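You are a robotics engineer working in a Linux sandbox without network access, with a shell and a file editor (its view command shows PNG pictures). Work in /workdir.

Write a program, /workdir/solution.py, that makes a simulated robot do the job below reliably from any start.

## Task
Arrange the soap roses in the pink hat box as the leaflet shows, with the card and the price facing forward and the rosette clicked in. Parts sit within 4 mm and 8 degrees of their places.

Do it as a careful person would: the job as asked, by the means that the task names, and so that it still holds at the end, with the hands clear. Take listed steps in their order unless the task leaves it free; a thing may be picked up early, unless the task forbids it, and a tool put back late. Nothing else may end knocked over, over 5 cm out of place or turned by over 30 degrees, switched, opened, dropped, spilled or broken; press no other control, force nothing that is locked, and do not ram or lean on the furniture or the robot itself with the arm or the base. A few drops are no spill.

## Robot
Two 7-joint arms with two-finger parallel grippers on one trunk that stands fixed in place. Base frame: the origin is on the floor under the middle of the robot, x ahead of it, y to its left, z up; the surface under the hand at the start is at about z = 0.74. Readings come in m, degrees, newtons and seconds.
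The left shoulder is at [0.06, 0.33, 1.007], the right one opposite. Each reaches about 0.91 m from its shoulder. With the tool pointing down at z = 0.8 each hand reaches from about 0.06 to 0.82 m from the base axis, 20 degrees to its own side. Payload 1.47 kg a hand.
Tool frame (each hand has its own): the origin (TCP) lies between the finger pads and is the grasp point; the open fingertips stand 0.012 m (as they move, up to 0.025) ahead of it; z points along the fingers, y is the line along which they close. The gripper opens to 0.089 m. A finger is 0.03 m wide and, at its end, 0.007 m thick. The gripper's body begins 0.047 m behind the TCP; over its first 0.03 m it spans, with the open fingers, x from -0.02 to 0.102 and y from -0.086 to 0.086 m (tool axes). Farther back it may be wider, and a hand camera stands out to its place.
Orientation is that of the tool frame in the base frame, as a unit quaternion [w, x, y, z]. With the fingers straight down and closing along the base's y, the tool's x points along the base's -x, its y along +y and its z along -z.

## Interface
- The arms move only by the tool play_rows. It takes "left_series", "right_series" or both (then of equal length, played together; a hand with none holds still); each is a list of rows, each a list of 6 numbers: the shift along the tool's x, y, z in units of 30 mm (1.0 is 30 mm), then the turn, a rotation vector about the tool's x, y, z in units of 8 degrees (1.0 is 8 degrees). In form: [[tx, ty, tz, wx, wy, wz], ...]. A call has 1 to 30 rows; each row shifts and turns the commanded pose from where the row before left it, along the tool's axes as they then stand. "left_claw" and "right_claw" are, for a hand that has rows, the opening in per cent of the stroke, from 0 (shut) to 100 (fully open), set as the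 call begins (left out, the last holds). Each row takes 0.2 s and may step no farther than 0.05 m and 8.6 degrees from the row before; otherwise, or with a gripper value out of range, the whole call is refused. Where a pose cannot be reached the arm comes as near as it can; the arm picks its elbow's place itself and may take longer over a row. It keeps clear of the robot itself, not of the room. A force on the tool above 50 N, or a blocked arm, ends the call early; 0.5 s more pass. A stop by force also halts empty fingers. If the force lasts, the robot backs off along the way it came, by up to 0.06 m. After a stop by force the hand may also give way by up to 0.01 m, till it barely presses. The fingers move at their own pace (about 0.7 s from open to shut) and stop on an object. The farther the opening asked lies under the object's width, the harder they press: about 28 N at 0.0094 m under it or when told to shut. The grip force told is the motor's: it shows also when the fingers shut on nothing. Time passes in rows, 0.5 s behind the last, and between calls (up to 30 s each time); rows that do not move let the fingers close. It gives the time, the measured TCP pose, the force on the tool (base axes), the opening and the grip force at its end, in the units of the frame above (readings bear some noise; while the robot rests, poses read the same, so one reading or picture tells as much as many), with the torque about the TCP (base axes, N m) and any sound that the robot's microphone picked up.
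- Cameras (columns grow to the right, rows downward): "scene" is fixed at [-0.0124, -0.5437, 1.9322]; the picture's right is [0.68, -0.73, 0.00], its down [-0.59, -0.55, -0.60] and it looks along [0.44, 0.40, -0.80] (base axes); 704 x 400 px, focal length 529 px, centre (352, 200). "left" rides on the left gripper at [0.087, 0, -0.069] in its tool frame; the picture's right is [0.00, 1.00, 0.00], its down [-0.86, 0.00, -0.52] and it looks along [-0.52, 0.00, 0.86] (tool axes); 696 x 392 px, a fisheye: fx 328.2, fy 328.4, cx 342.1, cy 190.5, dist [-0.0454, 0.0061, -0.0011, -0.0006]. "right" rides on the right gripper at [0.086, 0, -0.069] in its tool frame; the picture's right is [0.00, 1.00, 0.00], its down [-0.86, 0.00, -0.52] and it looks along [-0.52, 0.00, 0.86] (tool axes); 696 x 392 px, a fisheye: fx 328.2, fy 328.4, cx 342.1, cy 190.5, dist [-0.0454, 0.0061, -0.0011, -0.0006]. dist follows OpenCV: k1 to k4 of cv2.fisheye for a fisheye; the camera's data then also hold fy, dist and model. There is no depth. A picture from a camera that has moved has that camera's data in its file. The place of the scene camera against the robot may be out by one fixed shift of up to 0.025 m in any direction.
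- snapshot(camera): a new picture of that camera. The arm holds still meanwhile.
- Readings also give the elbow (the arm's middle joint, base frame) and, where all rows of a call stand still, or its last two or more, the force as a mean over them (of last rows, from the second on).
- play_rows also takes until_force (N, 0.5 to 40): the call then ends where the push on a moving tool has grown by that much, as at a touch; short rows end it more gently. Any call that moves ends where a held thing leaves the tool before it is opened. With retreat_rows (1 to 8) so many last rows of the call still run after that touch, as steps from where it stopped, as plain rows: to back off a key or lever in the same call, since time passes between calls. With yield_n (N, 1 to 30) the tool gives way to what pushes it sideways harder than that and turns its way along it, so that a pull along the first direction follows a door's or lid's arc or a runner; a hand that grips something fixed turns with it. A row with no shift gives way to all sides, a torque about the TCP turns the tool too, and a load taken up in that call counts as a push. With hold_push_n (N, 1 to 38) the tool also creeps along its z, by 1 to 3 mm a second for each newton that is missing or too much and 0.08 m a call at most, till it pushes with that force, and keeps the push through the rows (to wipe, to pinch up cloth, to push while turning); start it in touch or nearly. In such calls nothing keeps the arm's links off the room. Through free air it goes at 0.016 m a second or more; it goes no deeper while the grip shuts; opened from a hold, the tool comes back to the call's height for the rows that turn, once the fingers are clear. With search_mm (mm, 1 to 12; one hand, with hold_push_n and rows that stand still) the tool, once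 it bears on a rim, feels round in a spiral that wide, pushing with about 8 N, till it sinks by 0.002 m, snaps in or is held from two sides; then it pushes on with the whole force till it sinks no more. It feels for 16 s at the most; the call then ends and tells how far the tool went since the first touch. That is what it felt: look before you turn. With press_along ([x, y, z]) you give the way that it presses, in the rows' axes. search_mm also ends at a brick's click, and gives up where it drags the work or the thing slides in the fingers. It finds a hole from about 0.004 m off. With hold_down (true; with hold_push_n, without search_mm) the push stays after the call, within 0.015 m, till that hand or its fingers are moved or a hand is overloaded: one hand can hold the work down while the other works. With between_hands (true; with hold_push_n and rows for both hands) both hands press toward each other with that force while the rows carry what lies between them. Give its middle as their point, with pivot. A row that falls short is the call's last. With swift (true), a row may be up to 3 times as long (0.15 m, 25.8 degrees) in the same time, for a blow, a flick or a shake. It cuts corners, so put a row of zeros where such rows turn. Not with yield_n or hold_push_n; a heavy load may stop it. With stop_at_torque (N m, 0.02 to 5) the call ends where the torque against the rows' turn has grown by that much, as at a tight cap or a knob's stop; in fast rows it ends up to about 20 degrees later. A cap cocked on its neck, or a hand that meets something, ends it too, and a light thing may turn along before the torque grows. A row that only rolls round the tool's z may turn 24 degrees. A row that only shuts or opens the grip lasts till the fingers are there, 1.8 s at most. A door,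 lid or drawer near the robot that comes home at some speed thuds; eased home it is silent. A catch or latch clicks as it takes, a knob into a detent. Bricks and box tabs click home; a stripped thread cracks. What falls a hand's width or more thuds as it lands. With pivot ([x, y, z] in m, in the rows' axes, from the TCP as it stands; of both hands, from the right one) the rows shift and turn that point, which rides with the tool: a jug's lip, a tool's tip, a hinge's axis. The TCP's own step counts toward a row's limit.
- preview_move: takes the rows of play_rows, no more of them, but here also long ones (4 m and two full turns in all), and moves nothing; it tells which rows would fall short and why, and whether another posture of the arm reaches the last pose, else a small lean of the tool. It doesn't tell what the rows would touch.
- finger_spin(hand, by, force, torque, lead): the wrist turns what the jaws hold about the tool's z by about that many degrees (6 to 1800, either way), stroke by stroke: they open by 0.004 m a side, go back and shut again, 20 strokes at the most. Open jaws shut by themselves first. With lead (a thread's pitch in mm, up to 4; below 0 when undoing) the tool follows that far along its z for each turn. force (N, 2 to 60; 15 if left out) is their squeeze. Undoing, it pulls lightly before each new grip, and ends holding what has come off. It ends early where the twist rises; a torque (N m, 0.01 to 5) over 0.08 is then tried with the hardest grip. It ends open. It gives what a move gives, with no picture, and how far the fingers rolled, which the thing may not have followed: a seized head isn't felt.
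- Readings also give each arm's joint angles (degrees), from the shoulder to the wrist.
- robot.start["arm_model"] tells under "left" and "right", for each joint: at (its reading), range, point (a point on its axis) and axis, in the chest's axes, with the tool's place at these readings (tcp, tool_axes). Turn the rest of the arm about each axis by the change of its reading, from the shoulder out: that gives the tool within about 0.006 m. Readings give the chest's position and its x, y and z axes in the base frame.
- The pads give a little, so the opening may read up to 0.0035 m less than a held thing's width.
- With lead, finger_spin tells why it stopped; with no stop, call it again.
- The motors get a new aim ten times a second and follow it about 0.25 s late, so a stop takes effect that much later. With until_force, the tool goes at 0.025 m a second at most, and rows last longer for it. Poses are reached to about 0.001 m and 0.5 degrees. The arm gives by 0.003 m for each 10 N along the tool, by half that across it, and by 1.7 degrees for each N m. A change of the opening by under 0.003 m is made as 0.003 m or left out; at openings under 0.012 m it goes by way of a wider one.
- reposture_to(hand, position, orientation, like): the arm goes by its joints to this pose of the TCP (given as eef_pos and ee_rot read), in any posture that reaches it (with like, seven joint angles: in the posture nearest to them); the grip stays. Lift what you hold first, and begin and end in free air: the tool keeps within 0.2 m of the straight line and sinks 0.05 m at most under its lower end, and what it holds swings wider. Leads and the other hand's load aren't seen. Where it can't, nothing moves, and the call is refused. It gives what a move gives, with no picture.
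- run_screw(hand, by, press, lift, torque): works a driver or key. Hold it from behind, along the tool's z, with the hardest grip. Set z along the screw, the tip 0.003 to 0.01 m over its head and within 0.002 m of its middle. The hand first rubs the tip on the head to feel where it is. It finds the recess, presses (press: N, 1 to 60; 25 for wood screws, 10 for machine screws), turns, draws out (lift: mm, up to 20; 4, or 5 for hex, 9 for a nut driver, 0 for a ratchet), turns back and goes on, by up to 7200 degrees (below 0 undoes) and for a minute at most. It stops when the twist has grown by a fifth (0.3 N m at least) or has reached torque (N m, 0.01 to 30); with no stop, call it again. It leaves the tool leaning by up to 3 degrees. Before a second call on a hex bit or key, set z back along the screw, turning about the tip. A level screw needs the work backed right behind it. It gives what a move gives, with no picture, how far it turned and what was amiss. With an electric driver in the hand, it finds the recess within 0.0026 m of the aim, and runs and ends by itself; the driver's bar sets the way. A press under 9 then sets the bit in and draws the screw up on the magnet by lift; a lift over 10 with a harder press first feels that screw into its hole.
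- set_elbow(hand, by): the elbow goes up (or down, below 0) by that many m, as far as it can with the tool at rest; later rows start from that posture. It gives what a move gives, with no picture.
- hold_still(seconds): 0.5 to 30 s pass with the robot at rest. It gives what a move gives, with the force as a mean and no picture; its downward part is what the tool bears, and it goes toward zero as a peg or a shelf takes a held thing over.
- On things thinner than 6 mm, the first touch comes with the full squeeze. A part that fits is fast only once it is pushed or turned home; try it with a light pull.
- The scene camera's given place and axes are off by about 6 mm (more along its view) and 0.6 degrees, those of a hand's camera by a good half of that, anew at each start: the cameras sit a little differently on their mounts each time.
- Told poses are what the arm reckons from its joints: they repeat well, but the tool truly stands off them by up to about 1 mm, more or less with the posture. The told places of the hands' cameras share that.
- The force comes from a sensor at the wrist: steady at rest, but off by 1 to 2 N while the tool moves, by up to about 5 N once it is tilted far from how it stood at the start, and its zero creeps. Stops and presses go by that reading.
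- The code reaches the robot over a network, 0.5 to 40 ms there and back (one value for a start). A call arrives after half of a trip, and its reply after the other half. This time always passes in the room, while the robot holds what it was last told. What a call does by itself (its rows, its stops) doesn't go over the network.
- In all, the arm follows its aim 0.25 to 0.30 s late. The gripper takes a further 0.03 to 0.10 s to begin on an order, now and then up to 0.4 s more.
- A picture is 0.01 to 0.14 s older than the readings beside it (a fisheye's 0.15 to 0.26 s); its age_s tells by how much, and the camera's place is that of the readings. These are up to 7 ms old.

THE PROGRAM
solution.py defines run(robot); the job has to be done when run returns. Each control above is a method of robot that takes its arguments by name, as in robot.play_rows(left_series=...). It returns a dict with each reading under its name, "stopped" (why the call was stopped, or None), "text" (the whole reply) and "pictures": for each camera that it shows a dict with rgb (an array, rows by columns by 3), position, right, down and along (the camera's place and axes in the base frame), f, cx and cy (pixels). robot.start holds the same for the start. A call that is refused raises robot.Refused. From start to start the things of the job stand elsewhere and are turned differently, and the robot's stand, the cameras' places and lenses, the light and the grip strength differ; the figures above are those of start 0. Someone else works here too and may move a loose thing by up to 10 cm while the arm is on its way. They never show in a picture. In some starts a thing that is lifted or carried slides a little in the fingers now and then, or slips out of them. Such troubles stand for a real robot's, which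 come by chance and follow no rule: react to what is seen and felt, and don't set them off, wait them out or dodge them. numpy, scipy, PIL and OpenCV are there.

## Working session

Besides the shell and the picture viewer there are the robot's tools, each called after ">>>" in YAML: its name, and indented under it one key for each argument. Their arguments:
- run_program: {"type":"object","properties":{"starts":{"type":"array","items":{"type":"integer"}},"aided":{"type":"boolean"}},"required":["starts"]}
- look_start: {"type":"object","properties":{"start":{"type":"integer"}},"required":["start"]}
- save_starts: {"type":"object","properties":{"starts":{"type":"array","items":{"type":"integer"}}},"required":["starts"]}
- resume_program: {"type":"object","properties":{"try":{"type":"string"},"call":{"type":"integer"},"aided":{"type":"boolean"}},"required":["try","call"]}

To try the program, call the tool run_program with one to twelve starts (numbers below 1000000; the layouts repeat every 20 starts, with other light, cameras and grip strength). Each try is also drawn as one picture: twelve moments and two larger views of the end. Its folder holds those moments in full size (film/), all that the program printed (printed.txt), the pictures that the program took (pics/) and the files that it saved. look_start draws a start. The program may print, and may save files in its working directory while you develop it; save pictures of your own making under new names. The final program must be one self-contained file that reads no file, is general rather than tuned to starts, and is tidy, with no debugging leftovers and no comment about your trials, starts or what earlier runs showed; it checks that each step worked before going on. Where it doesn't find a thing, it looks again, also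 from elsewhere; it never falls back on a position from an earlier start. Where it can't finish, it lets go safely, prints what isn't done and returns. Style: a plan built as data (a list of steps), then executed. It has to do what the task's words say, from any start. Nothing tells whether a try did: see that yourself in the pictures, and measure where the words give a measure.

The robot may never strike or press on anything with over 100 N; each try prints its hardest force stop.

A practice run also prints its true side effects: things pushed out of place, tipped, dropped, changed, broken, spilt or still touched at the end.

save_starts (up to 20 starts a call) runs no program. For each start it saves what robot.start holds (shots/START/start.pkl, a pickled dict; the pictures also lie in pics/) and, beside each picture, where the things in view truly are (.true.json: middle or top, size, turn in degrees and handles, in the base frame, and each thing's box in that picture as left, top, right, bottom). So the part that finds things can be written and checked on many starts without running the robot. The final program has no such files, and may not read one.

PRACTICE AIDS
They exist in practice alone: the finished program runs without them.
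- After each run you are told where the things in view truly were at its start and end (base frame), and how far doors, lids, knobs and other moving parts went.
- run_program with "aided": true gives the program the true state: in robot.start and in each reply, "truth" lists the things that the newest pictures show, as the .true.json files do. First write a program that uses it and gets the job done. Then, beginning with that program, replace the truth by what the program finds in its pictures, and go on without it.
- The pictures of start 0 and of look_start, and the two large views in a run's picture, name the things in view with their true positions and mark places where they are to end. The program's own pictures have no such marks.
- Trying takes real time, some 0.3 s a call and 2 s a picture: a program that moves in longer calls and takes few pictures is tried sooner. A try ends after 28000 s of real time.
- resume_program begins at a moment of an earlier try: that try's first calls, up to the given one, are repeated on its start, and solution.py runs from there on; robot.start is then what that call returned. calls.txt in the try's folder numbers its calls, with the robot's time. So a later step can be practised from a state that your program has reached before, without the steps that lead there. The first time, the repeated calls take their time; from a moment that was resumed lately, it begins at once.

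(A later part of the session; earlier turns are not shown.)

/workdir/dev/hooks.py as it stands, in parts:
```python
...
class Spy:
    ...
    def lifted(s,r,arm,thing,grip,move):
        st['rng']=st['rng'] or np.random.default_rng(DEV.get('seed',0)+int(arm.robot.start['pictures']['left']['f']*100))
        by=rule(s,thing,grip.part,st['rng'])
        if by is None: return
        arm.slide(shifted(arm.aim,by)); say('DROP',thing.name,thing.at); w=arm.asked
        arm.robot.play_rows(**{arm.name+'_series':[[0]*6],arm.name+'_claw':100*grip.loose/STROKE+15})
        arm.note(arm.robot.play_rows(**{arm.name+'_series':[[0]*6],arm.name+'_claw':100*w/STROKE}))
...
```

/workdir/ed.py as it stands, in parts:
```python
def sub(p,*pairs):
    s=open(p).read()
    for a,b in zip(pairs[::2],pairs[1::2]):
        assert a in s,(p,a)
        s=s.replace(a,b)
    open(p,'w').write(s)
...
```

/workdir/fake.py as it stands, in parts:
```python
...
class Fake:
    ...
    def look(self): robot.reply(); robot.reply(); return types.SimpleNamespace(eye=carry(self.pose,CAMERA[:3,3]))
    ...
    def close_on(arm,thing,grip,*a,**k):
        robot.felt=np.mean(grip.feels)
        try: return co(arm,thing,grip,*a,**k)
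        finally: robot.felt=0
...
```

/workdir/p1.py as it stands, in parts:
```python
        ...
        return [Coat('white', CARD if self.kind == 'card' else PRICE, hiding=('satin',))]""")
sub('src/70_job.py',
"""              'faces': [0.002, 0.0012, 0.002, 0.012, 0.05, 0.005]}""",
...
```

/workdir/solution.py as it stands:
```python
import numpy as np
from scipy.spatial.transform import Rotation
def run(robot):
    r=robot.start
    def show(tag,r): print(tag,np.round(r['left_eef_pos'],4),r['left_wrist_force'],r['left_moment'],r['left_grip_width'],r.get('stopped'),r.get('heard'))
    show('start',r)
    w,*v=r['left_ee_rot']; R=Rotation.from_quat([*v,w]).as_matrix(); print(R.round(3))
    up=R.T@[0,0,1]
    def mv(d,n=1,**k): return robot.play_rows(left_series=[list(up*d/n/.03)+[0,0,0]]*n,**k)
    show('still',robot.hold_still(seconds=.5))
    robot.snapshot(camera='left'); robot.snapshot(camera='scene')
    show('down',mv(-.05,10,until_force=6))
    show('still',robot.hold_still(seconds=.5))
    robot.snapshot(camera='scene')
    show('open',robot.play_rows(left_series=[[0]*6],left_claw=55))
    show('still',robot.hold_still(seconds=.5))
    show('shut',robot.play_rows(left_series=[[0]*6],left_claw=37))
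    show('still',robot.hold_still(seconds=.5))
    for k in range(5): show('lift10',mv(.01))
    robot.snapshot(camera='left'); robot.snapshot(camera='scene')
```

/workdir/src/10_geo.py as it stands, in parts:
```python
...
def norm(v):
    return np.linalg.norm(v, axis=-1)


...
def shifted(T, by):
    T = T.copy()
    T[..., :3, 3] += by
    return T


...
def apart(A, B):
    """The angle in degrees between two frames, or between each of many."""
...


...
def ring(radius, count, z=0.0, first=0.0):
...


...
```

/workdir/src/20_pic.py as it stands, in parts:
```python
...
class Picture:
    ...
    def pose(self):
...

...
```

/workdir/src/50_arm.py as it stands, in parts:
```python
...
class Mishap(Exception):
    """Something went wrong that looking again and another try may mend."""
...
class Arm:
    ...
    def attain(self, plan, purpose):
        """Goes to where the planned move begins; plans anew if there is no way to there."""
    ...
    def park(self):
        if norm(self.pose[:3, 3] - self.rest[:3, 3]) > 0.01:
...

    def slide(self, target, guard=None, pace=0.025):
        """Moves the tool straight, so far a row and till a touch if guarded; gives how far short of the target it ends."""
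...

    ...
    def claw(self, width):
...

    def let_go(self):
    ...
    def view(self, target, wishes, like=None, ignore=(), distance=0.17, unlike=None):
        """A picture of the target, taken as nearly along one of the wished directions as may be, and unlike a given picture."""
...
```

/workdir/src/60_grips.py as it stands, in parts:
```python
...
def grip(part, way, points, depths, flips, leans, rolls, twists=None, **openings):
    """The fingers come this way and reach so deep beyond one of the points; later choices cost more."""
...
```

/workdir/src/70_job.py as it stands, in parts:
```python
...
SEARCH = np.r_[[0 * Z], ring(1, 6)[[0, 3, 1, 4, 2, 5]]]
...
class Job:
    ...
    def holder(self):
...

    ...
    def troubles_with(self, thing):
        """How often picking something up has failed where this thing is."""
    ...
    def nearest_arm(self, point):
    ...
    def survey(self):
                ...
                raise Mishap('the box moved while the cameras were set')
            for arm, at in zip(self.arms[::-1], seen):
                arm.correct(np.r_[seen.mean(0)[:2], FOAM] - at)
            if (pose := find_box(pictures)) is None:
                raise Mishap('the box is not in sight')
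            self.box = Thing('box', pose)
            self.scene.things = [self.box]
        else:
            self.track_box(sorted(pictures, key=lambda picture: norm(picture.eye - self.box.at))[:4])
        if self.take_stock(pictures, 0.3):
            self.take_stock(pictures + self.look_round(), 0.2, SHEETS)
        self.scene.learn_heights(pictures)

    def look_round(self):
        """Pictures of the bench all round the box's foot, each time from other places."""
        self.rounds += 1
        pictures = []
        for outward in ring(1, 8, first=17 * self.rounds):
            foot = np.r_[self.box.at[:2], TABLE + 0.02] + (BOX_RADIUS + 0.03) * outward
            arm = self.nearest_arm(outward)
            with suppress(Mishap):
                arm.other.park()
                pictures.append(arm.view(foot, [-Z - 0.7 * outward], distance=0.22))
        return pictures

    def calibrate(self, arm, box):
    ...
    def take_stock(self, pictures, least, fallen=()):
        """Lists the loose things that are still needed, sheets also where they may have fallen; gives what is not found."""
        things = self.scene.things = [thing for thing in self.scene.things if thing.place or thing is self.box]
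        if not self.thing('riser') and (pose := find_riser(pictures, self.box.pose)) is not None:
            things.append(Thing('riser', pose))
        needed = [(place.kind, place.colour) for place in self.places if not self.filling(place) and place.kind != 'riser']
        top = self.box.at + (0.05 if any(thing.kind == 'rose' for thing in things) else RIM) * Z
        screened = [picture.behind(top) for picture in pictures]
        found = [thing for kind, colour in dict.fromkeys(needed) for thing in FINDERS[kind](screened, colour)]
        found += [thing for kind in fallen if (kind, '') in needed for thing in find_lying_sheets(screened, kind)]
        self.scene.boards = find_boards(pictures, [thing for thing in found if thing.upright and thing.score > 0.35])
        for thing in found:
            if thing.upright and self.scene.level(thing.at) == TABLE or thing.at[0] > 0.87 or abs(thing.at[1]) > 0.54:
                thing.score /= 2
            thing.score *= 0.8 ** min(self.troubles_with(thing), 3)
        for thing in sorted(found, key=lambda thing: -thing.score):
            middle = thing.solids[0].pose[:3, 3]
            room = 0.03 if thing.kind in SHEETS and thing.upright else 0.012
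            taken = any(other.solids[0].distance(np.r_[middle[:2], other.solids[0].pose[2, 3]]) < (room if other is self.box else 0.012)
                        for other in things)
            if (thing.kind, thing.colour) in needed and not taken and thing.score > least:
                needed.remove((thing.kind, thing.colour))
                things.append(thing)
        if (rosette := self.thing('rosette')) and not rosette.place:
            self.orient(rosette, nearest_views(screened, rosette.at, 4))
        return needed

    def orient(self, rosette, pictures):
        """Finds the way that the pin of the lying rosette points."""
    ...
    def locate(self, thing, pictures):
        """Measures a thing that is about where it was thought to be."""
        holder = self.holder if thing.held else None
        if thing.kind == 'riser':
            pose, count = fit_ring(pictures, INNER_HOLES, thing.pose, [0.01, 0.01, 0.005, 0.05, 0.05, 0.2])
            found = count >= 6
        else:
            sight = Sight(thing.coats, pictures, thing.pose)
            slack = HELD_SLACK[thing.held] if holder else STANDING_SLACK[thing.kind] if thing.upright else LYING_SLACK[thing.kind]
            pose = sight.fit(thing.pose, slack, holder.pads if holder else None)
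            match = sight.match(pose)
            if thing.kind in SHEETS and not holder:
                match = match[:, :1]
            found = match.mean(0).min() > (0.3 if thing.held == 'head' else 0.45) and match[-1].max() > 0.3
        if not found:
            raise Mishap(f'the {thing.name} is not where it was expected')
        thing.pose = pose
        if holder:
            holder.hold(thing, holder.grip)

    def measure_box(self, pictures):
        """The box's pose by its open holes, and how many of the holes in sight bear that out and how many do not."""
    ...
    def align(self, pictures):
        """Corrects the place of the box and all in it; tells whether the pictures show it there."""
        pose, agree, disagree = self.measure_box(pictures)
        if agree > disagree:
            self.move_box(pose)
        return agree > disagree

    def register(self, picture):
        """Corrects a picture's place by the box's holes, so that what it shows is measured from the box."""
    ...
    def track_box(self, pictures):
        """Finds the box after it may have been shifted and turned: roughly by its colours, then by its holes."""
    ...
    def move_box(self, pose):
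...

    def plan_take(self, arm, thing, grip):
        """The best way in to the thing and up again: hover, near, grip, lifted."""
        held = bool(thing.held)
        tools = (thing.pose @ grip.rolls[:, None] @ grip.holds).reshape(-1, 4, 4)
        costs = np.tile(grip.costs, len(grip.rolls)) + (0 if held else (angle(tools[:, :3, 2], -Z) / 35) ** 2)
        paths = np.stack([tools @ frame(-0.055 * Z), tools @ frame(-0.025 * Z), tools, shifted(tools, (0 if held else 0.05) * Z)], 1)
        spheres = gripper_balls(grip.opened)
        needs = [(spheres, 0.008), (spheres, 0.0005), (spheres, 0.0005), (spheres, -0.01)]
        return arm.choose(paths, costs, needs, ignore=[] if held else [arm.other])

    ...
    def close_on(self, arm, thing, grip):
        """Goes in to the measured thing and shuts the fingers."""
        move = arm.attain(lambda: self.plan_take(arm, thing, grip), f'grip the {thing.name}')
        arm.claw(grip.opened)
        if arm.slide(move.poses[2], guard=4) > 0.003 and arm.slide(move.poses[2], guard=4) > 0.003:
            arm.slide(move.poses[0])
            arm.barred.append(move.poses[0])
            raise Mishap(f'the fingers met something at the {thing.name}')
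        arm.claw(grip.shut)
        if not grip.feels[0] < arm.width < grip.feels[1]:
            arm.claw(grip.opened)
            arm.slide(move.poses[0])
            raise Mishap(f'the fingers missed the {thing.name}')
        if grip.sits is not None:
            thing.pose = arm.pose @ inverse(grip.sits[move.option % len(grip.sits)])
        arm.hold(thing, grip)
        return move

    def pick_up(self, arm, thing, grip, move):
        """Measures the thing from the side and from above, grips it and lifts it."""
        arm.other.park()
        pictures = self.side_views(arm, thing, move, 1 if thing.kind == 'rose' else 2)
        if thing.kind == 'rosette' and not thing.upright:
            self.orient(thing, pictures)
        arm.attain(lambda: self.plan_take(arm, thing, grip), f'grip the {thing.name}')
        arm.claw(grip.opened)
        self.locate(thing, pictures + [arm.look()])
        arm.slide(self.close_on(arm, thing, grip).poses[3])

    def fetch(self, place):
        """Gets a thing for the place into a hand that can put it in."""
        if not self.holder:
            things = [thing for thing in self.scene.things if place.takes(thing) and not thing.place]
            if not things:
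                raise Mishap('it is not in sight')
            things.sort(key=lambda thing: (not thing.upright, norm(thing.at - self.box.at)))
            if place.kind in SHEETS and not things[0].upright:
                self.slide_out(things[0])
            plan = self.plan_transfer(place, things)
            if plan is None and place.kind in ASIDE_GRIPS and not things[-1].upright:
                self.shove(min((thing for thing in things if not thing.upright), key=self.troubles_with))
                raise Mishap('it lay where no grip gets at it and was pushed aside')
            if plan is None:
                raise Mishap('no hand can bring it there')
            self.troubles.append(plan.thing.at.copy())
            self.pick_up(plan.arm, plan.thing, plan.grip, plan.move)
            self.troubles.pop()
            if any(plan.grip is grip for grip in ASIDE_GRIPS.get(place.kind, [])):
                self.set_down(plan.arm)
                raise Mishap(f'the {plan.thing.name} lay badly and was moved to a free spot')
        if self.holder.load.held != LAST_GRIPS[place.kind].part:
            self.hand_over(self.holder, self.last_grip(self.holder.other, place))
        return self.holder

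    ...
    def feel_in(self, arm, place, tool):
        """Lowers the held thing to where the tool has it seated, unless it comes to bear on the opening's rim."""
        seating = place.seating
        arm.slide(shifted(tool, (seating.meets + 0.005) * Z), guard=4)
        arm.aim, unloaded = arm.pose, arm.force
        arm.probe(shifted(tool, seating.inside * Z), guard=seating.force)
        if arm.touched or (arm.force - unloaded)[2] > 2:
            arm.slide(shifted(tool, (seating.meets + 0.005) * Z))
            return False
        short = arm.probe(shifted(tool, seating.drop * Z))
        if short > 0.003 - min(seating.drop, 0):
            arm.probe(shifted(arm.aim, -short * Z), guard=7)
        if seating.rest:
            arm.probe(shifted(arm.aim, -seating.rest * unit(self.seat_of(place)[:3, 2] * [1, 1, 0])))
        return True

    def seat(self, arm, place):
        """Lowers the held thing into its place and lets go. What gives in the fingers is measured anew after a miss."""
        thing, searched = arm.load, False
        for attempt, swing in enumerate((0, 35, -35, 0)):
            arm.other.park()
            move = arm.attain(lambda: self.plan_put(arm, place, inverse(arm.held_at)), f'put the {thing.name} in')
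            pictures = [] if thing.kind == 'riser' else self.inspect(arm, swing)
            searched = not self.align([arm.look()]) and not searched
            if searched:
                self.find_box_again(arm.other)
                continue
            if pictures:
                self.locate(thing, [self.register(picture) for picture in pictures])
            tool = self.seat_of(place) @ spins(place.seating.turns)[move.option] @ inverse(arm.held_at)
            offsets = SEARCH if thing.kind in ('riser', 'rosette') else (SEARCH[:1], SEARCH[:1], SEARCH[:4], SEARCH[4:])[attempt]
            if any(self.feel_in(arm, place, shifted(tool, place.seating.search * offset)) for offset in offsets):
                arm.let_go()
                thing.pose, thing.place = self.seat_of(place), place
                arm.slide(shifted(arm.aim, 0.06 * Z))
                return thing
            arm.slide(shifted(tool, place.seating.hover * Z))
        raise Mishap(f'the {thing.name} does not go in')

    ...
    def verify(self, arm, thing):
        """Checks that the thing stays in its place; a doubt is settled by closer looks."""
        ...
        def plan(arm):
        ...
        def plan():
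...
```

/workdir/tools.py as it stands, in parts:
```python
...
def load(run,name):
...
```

```bash
cd /workdir && cp -r src src_v38 && python - <<'E'
from ed import *
J='src/70_job.py'
# A: locate
sub(J,"""            match = sight.match(pose)
            if thing.kind in SHEETS and not holder:
                match = match[:, :1]
            found = match.mean(0).min() > (0.3 if thing.held == 'head' else 0.45) and match[-1].max() > 0.3
""","""            match = sight.match(pose)
            if thing.kind in SHEETS and not holder:
                match = match[:, :1]
            if thing.colour == 'cream' and not holder and not thing.upright:
                # Cream petals differ little from the wood.
                match[:, -1] += 0.35
            least = 0.3 if thing.held == 'head' else 0.45
            found = np.maximum(match.mean(0), match.max(0) - 0.25).min() > least and match[-1].max() > 0.3
""")
# B: relaxed plan
sub(J,'''    def plan_take(self, arm, thing, grip):
        """The best way in to the thing and up again: hover, near, grip, lifted."""''','''    def plan_take(self, arm, thing, grip, room=0.0005):
        """The best way in to the thing and up again: hover, near, grip, lifted."""''',
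"needs = [(spheres, 0.008), (spheres, 0.0005), (spheres, 0.0005), (spheres, -0.01)]","needs = [(spheres, room + 0.0075), (spheres, room), (spheres, room), (spheres, -0.01)]",
"""        move = arm.attain(lambda: self.plan_take(arm, thing, grip), f'grip the {thing.name}')
        arm.claw(grip.opened)
        if arm.slide(""","""        move = arm.attain(lambda: self.plan_take(arm, thing, grip) or self.plan_take(arm, thing, grip, -0.0025), f'grip the {thing.name}')
        arm.claw(grip.opened)
        if arm.slide(""")
# F: guarded lift
sub(J,"""        arm.slide(self.close_on(arm, thing, grip).poses[3])
""","""        for _ in range(3):
            move = self.close_on(arm, thing, grip)
            if self.lift(arm, move):
                return
            arm.slide(move.poses[2], guard=8)
            arm.let_go()
            arm.slide(move.poses[0])
            self.locate(thing, [arm.look()])
        raise Mishap(f'the {thing.name} sticks in its holder')

    def lift(self, arm, move):
        \"\"\"Lifts what was just gripped; tells whether it came free without its holder.\"\"\"
        if not arm.load.upright:
            arm.slide(move.poses[3])
            return True
        before = arm.force[2]
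        return any(arm.slide(move.poses[3], guard=2) < 0.005 for _ in range(2)) and arm.force[2] > before - 3
""")
# C: shove after troubles
sub(J,"""            if plan is None and place.kind in ASIDE_GRIPS and not things[-1].upright:
""","""            if (plan is None or self.troubles_with(plan.thing) > 2) and place.kind in ASIDE_GRIPS and not things[-1].upright:
""")
# D: align
sub(J,"""        pose, agree, disagree = self.measure_box(pictures)
        if agree > disagree:
            self.move_box(pose)
        return agree > disagree
""","""        pose, agree, disagree = self.measure_box(pictures)
        sure = agree > disagree + 2 * (norm(pose[:3, 3] - self.box.at) > 0.003)
        if sure:
            self.move_box(pose)
        return sure
""")
# E: feel_in, seat
sub(J,"""        arm.slide(shifted(tool, (seating.meets + 0.005) * Z), guard=4)
        arm.aim, unloaded""","""        if all(arm.slide(shifted(tool, (seating.meets + 0.005) * Z), guard=4) > 0.008 for _ in range(2)):
            arm.slide(shifted(arm.pose, 0.04 * Z))
            raise Mishap(f'the {arm.load.name} does not come down to its place')
        arm.aim, unloaded""",
"""            offsets = SEARCH if""","""            if apart(tool, move.poses[1]) > 12:
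                continue
            offsets = SEARCH if""")
# G: doubts, H: riser
sub(J,"""            self.track_box(sorted(pictures, key=lambda picture: norm(picture.eye - self.box.at))[:4])
        if self.take_stock(pictures, 0.3):
            self.take_stock(pictures + self.look_round(), 0.2, SHEETS)
""","""            self.check_box(sorted(pictures, key=lambda picture: norm(picture.eye - self.box.at))[:4])
        missing, doubts = self.take_stock(pictures, 0.3)
        if missing:
            self.take_stock(pictures + self.look_round(doubts[:2]), 0.2, SHEETS)
""",
'''    def look_round(self):
        """Pictures of the bench all round the box's foot, each time from other places."""
        self.rounds += 1
        pictures = []
        for outward in ring(1, 8, first=17 * self.rounds):
            foot = np.r_[self.box.at[:2], TABLE + 0.02] + (BOX_RADIUS + 0.03) * outward
            arm = self.nearest_arm(outward)
            with suppress(Mishap):
                arm.other.park()
                pictures.append(arm.view(foot, [-Z - 0.7 * outward], distance=0.22))
        return pictures
''','''    def check_box(self, pictures):
        """Finds the box again; if many holes are not where they belong, the empty riser may have come off its key."""
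        self.track_box(pictures)
        if self.seated_riser and not any(map(self.filling, [*IN_RISER, IN_TUBE])) and self.measure_box(pictures)[2] > 4:
            arm = self.nearest_arm(self.box.at)
            arm.other.park()
            with suppress(Mishap):
                self.verify(arm, self.seated_riser)

    def look_round(self, spots):
        """Pictures of these spots and of the bench all round the box's foot, each time from other places."""
        self.rounds += 1
        foot, pictures = np.r_[self.box.at[:2], TABLE + 0.02], []
        views = [(foot + (BOX_RADIUS + 0.03) * outward, outward, 0.7) for outward in ring(1, 8, first=17 * self.rounds)]
        views += [(spot, side, 0.4) for spot in spots for side in ring(1, 3, first=50 * self.rounds)]
        for spot, side, slant in views:
            arm = self.nearest_arm(spot - foot)
            with suppress(Mishap):
                arm.other.park()
                pictures.append(arm.view(spot, [-Z - slant * side], distance=0.22))
        return pictures
''',
'''        """Lists the loose things that are still needed, sheets also where they may have fallen; gives what is not found."""
''','''        """Lists the loose things that are still needed, sheets also where they may have fallen.

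        Gives what is not found, and the spots where it might be.
        """
''',
"""        for thing in sorted(found, key=lambda thing: -thing.score):
            middle""","""        doubts = []
        for thing in sorted(found, key=lambda thing: -thing.score):
            middle""",
"""            if (thing.kind, thing.colour) in needed and not taken and thing.score > least:
                needed.remove((thing.kind, thing.colour))
                things.append(thing)
""","""            if (thing.kind, thing.colour) not in needed or taken:
                continue
            if thing.score > least:
                needed.remove((thing.kind, thing.colour))
                things.append(thing)
            elif thing.score > 0.1 and all(norm(middle - spot) > 0.05 for spot in doubts):
                doubts.append(middle)
""",
"""        return needed

    def orient""","""        return needed, doubts

    def orient""")
E
grep -n "def ring" -A6 src/10_geo.py; cat mk.py; cat fake.py | head -70
```

```text
92:def ring(radius, count, z=0.0, first=0.0):
93-    return radius * heading(first + np.arange(count) * 360 / count) + z * Z
94-
95-
96-def sphere(count):
97-    """Directions spread evenly all round."""
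98-    z = np.linspace(-1, 1, count + 2)[1:-1]
import sys
from dv import src
s=src().rstrip()+'\n'
if 'final' not in sys.argv:
    s+=open('dev/hooks.py').read()
    for f in sys.argv[1:]: s+='\n'+(open(f).read() if f.endswith('.py') else f)+'\n'
open('solution.py','w').write(s); compile(s,'solution.py','exec'); print(len(s.splitlines()),'lines')
"""Offline kinematic dry run of the planner on logged surveys."""
from dv import *
import sys,time,traceback
exec(src())
class Fake:
    class Refused(Exception): pass
    def __init__(s,start):
        s.start=start; s.st={k:v for k,v in start.items() if k.startswith(('left_','right_'))}; s.n=0; s.swings=0
        s.K={h:Kinematics(start['arm_model'][h],np.array(start['chest position'])) for h in ('left','right')}
    def T(s,h):
        w,*v=s.st[h+'_ee_rot']; return frame(s.st[h+'_eef_pos'],Rotation.from_quat([*v,w]).as_matrix())
    def put(s,h,T,q):
        x,y,z,w=Rotation.from_matrix(T[:3,:3]).as_quat(); s.st.update({h+'_eef_pos':T[:3,3],h+'_ee_rot':[w,x,y,z],h+'_joint angles':np.degrees(q)})
    def reply(s): s.n+=1; return dict(s.st,stopped=None,heard='snap')
    def reposture_to(s,hand,position,orientation,like):
        w,*v=orientation; s.put(hand,frame(position,Rotation.from_quat([*v,w]).as_matrix()),np.radians(like)); s.swings+=1; return s.reply()
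    def hold_still(s,seconds): return s.reply()
    def play_rows(s,**a):
        for h in ('left','right'):
            if h+'_series' in a:
                T=s.T(h); q=np.radians(s.st[h+'_joint angles']); assert len(a[h+'_series'])<=30
                for r in np.array(a[h+'_series'],float):
                    T=nudged(T,np.r_[r[:3]*.03,np.radians(r[3:]*8)]); qq,ok=s.K[h].follow(T[None],q[None],steps=8); q=qq[0]
                s.short=getattr(s,'short',0)+(not ok[0])
                s.put(h,T,q)
                if h+'_claw' in a:
                    w=a[h+'_claw']/100*STROKE; s.st[h+'_grip_width']=s.felt if s.felt and w<s.felt else w
        return s.reply()
    felt=0
def setup(s):
    L,P,box,ris=calibrated(s,globals(),('survey',))
    robot=Fake(L['start']); job=Job(robot,[st.place for st in PLAN if st.place])
    job.box=Thing('box',box); job.scene.things=[job.box]; job.take_stock(P,.2); job.scene.learn_heights(P)
    return robot,job,P
def dry(s,verbose=False):
    robot,job,P=setup(s); t0=time.time()
    import types
    def look(self): robot.reply(); robot.reply(); return types.SimpleNamespace(eye=carry(self.pose,CAMERA[:3,3]))
    Arm.look=look
    real=Sight
    globals()['Sight']=lambda *a,**k: types.SimpleNamespace(match=lambda p:np.ones(1))
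    ins=job.inspect; sep=[]
    def inspect(arm,sw):
        r=ins(arm,sw); d=[p.eye-arm.load.at for p in r]
        if len(r)>1: sep.append(round(abs(wrap(azimuth(d[0])-azimuth(d[1])))))
        else: sep.append((round(azimuth(d[0])),round(90-angle(d[0],Z))))
        return r
    job.inspect=inspect
    job.measure_box=lambda *a:(job.box.pose,0,0)
    job.locate=job.orient=job.align=job.verify=job.track_box=lambda *a,**k:5
    co=job.close_on
    def close_on(arm,thing,grip,*a,**k):
        robot.felt=np.mean(grip.feels)
        try: return co(arm,thing,grip,*a,**k)
        finally: robot.felt=0
    job.close_on=close_on
    pt=job.plan_transfer; out=[]
    def plan_transfer(place,things):
        r=pt(place,things)
        out.append('NONE' if r is None else '%s%s%s:%.1f'%(r.arm.name[0],r.grip.part[0].upper(),'D'*(r.grip.sits is None and not r.thing.upright)+'T'*(r.grip.sits is not None and r.grip.opened>.03),r.cost)); return r
    job.plan_transfer=plan_transfer
    for a in job.arms: robot.put(a.name,a.rest,a.kinematics.solve(a.rest)[0][0]); a.read(robot.reply()); a.aim=a.pose
    if abs(wrap(180-azimuth(job.box.pose[:3,0])))>40 and 'turn' not in sys.argv: job.move_box(frame(job.box.at,turn(Z,180)))
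    for st in PLAN[1:]:
        try: st.action(job,*[st.place] if st.place else [])
        except Mishap as e:
            print('  ',s,st.name,e,[ (t.at.round(2),t.pose[:3,2].round(1)) for t in job.scene.things if st.place and not t.place and (t.kind,t.colour)==(st.place.kind,st.place.colour)][:2])
            for arm in job.arms:
                if arm.load and arm.load in job.scene.things: job.scene.things.remove(arm.load)
                arm.load=None
```

```bash
cd /workdir && python mk.py "DEV['keep']=1" "TRIES, MOST_MISHAPS = 4, 12" && timeout 400 python fake.py 21 | tail -5; du -sh runs; df -h /workdir | tail -1
```

```text
2389 lines
21 rT:0.4 lP:2.4 rP:0.7 lH:0.8 lH:0.7 lH:1.8 rS:2.0 rS:2.3 rS:4.2 rS:2.0 lS:3.0 lS:3.2 rS:2.2 lH:0.5 lH:0.6 lH:0.3 lS:1.9 lS:2.9 rF:1.1 calls 812 short 0 swings 346 sep 60 90 90 89 60 60 60 90 60 60 60 60 89 90 59 59 60 90 61s
8.2G	runs
/dev/vda        252G  9.7G   72G  12% /
```

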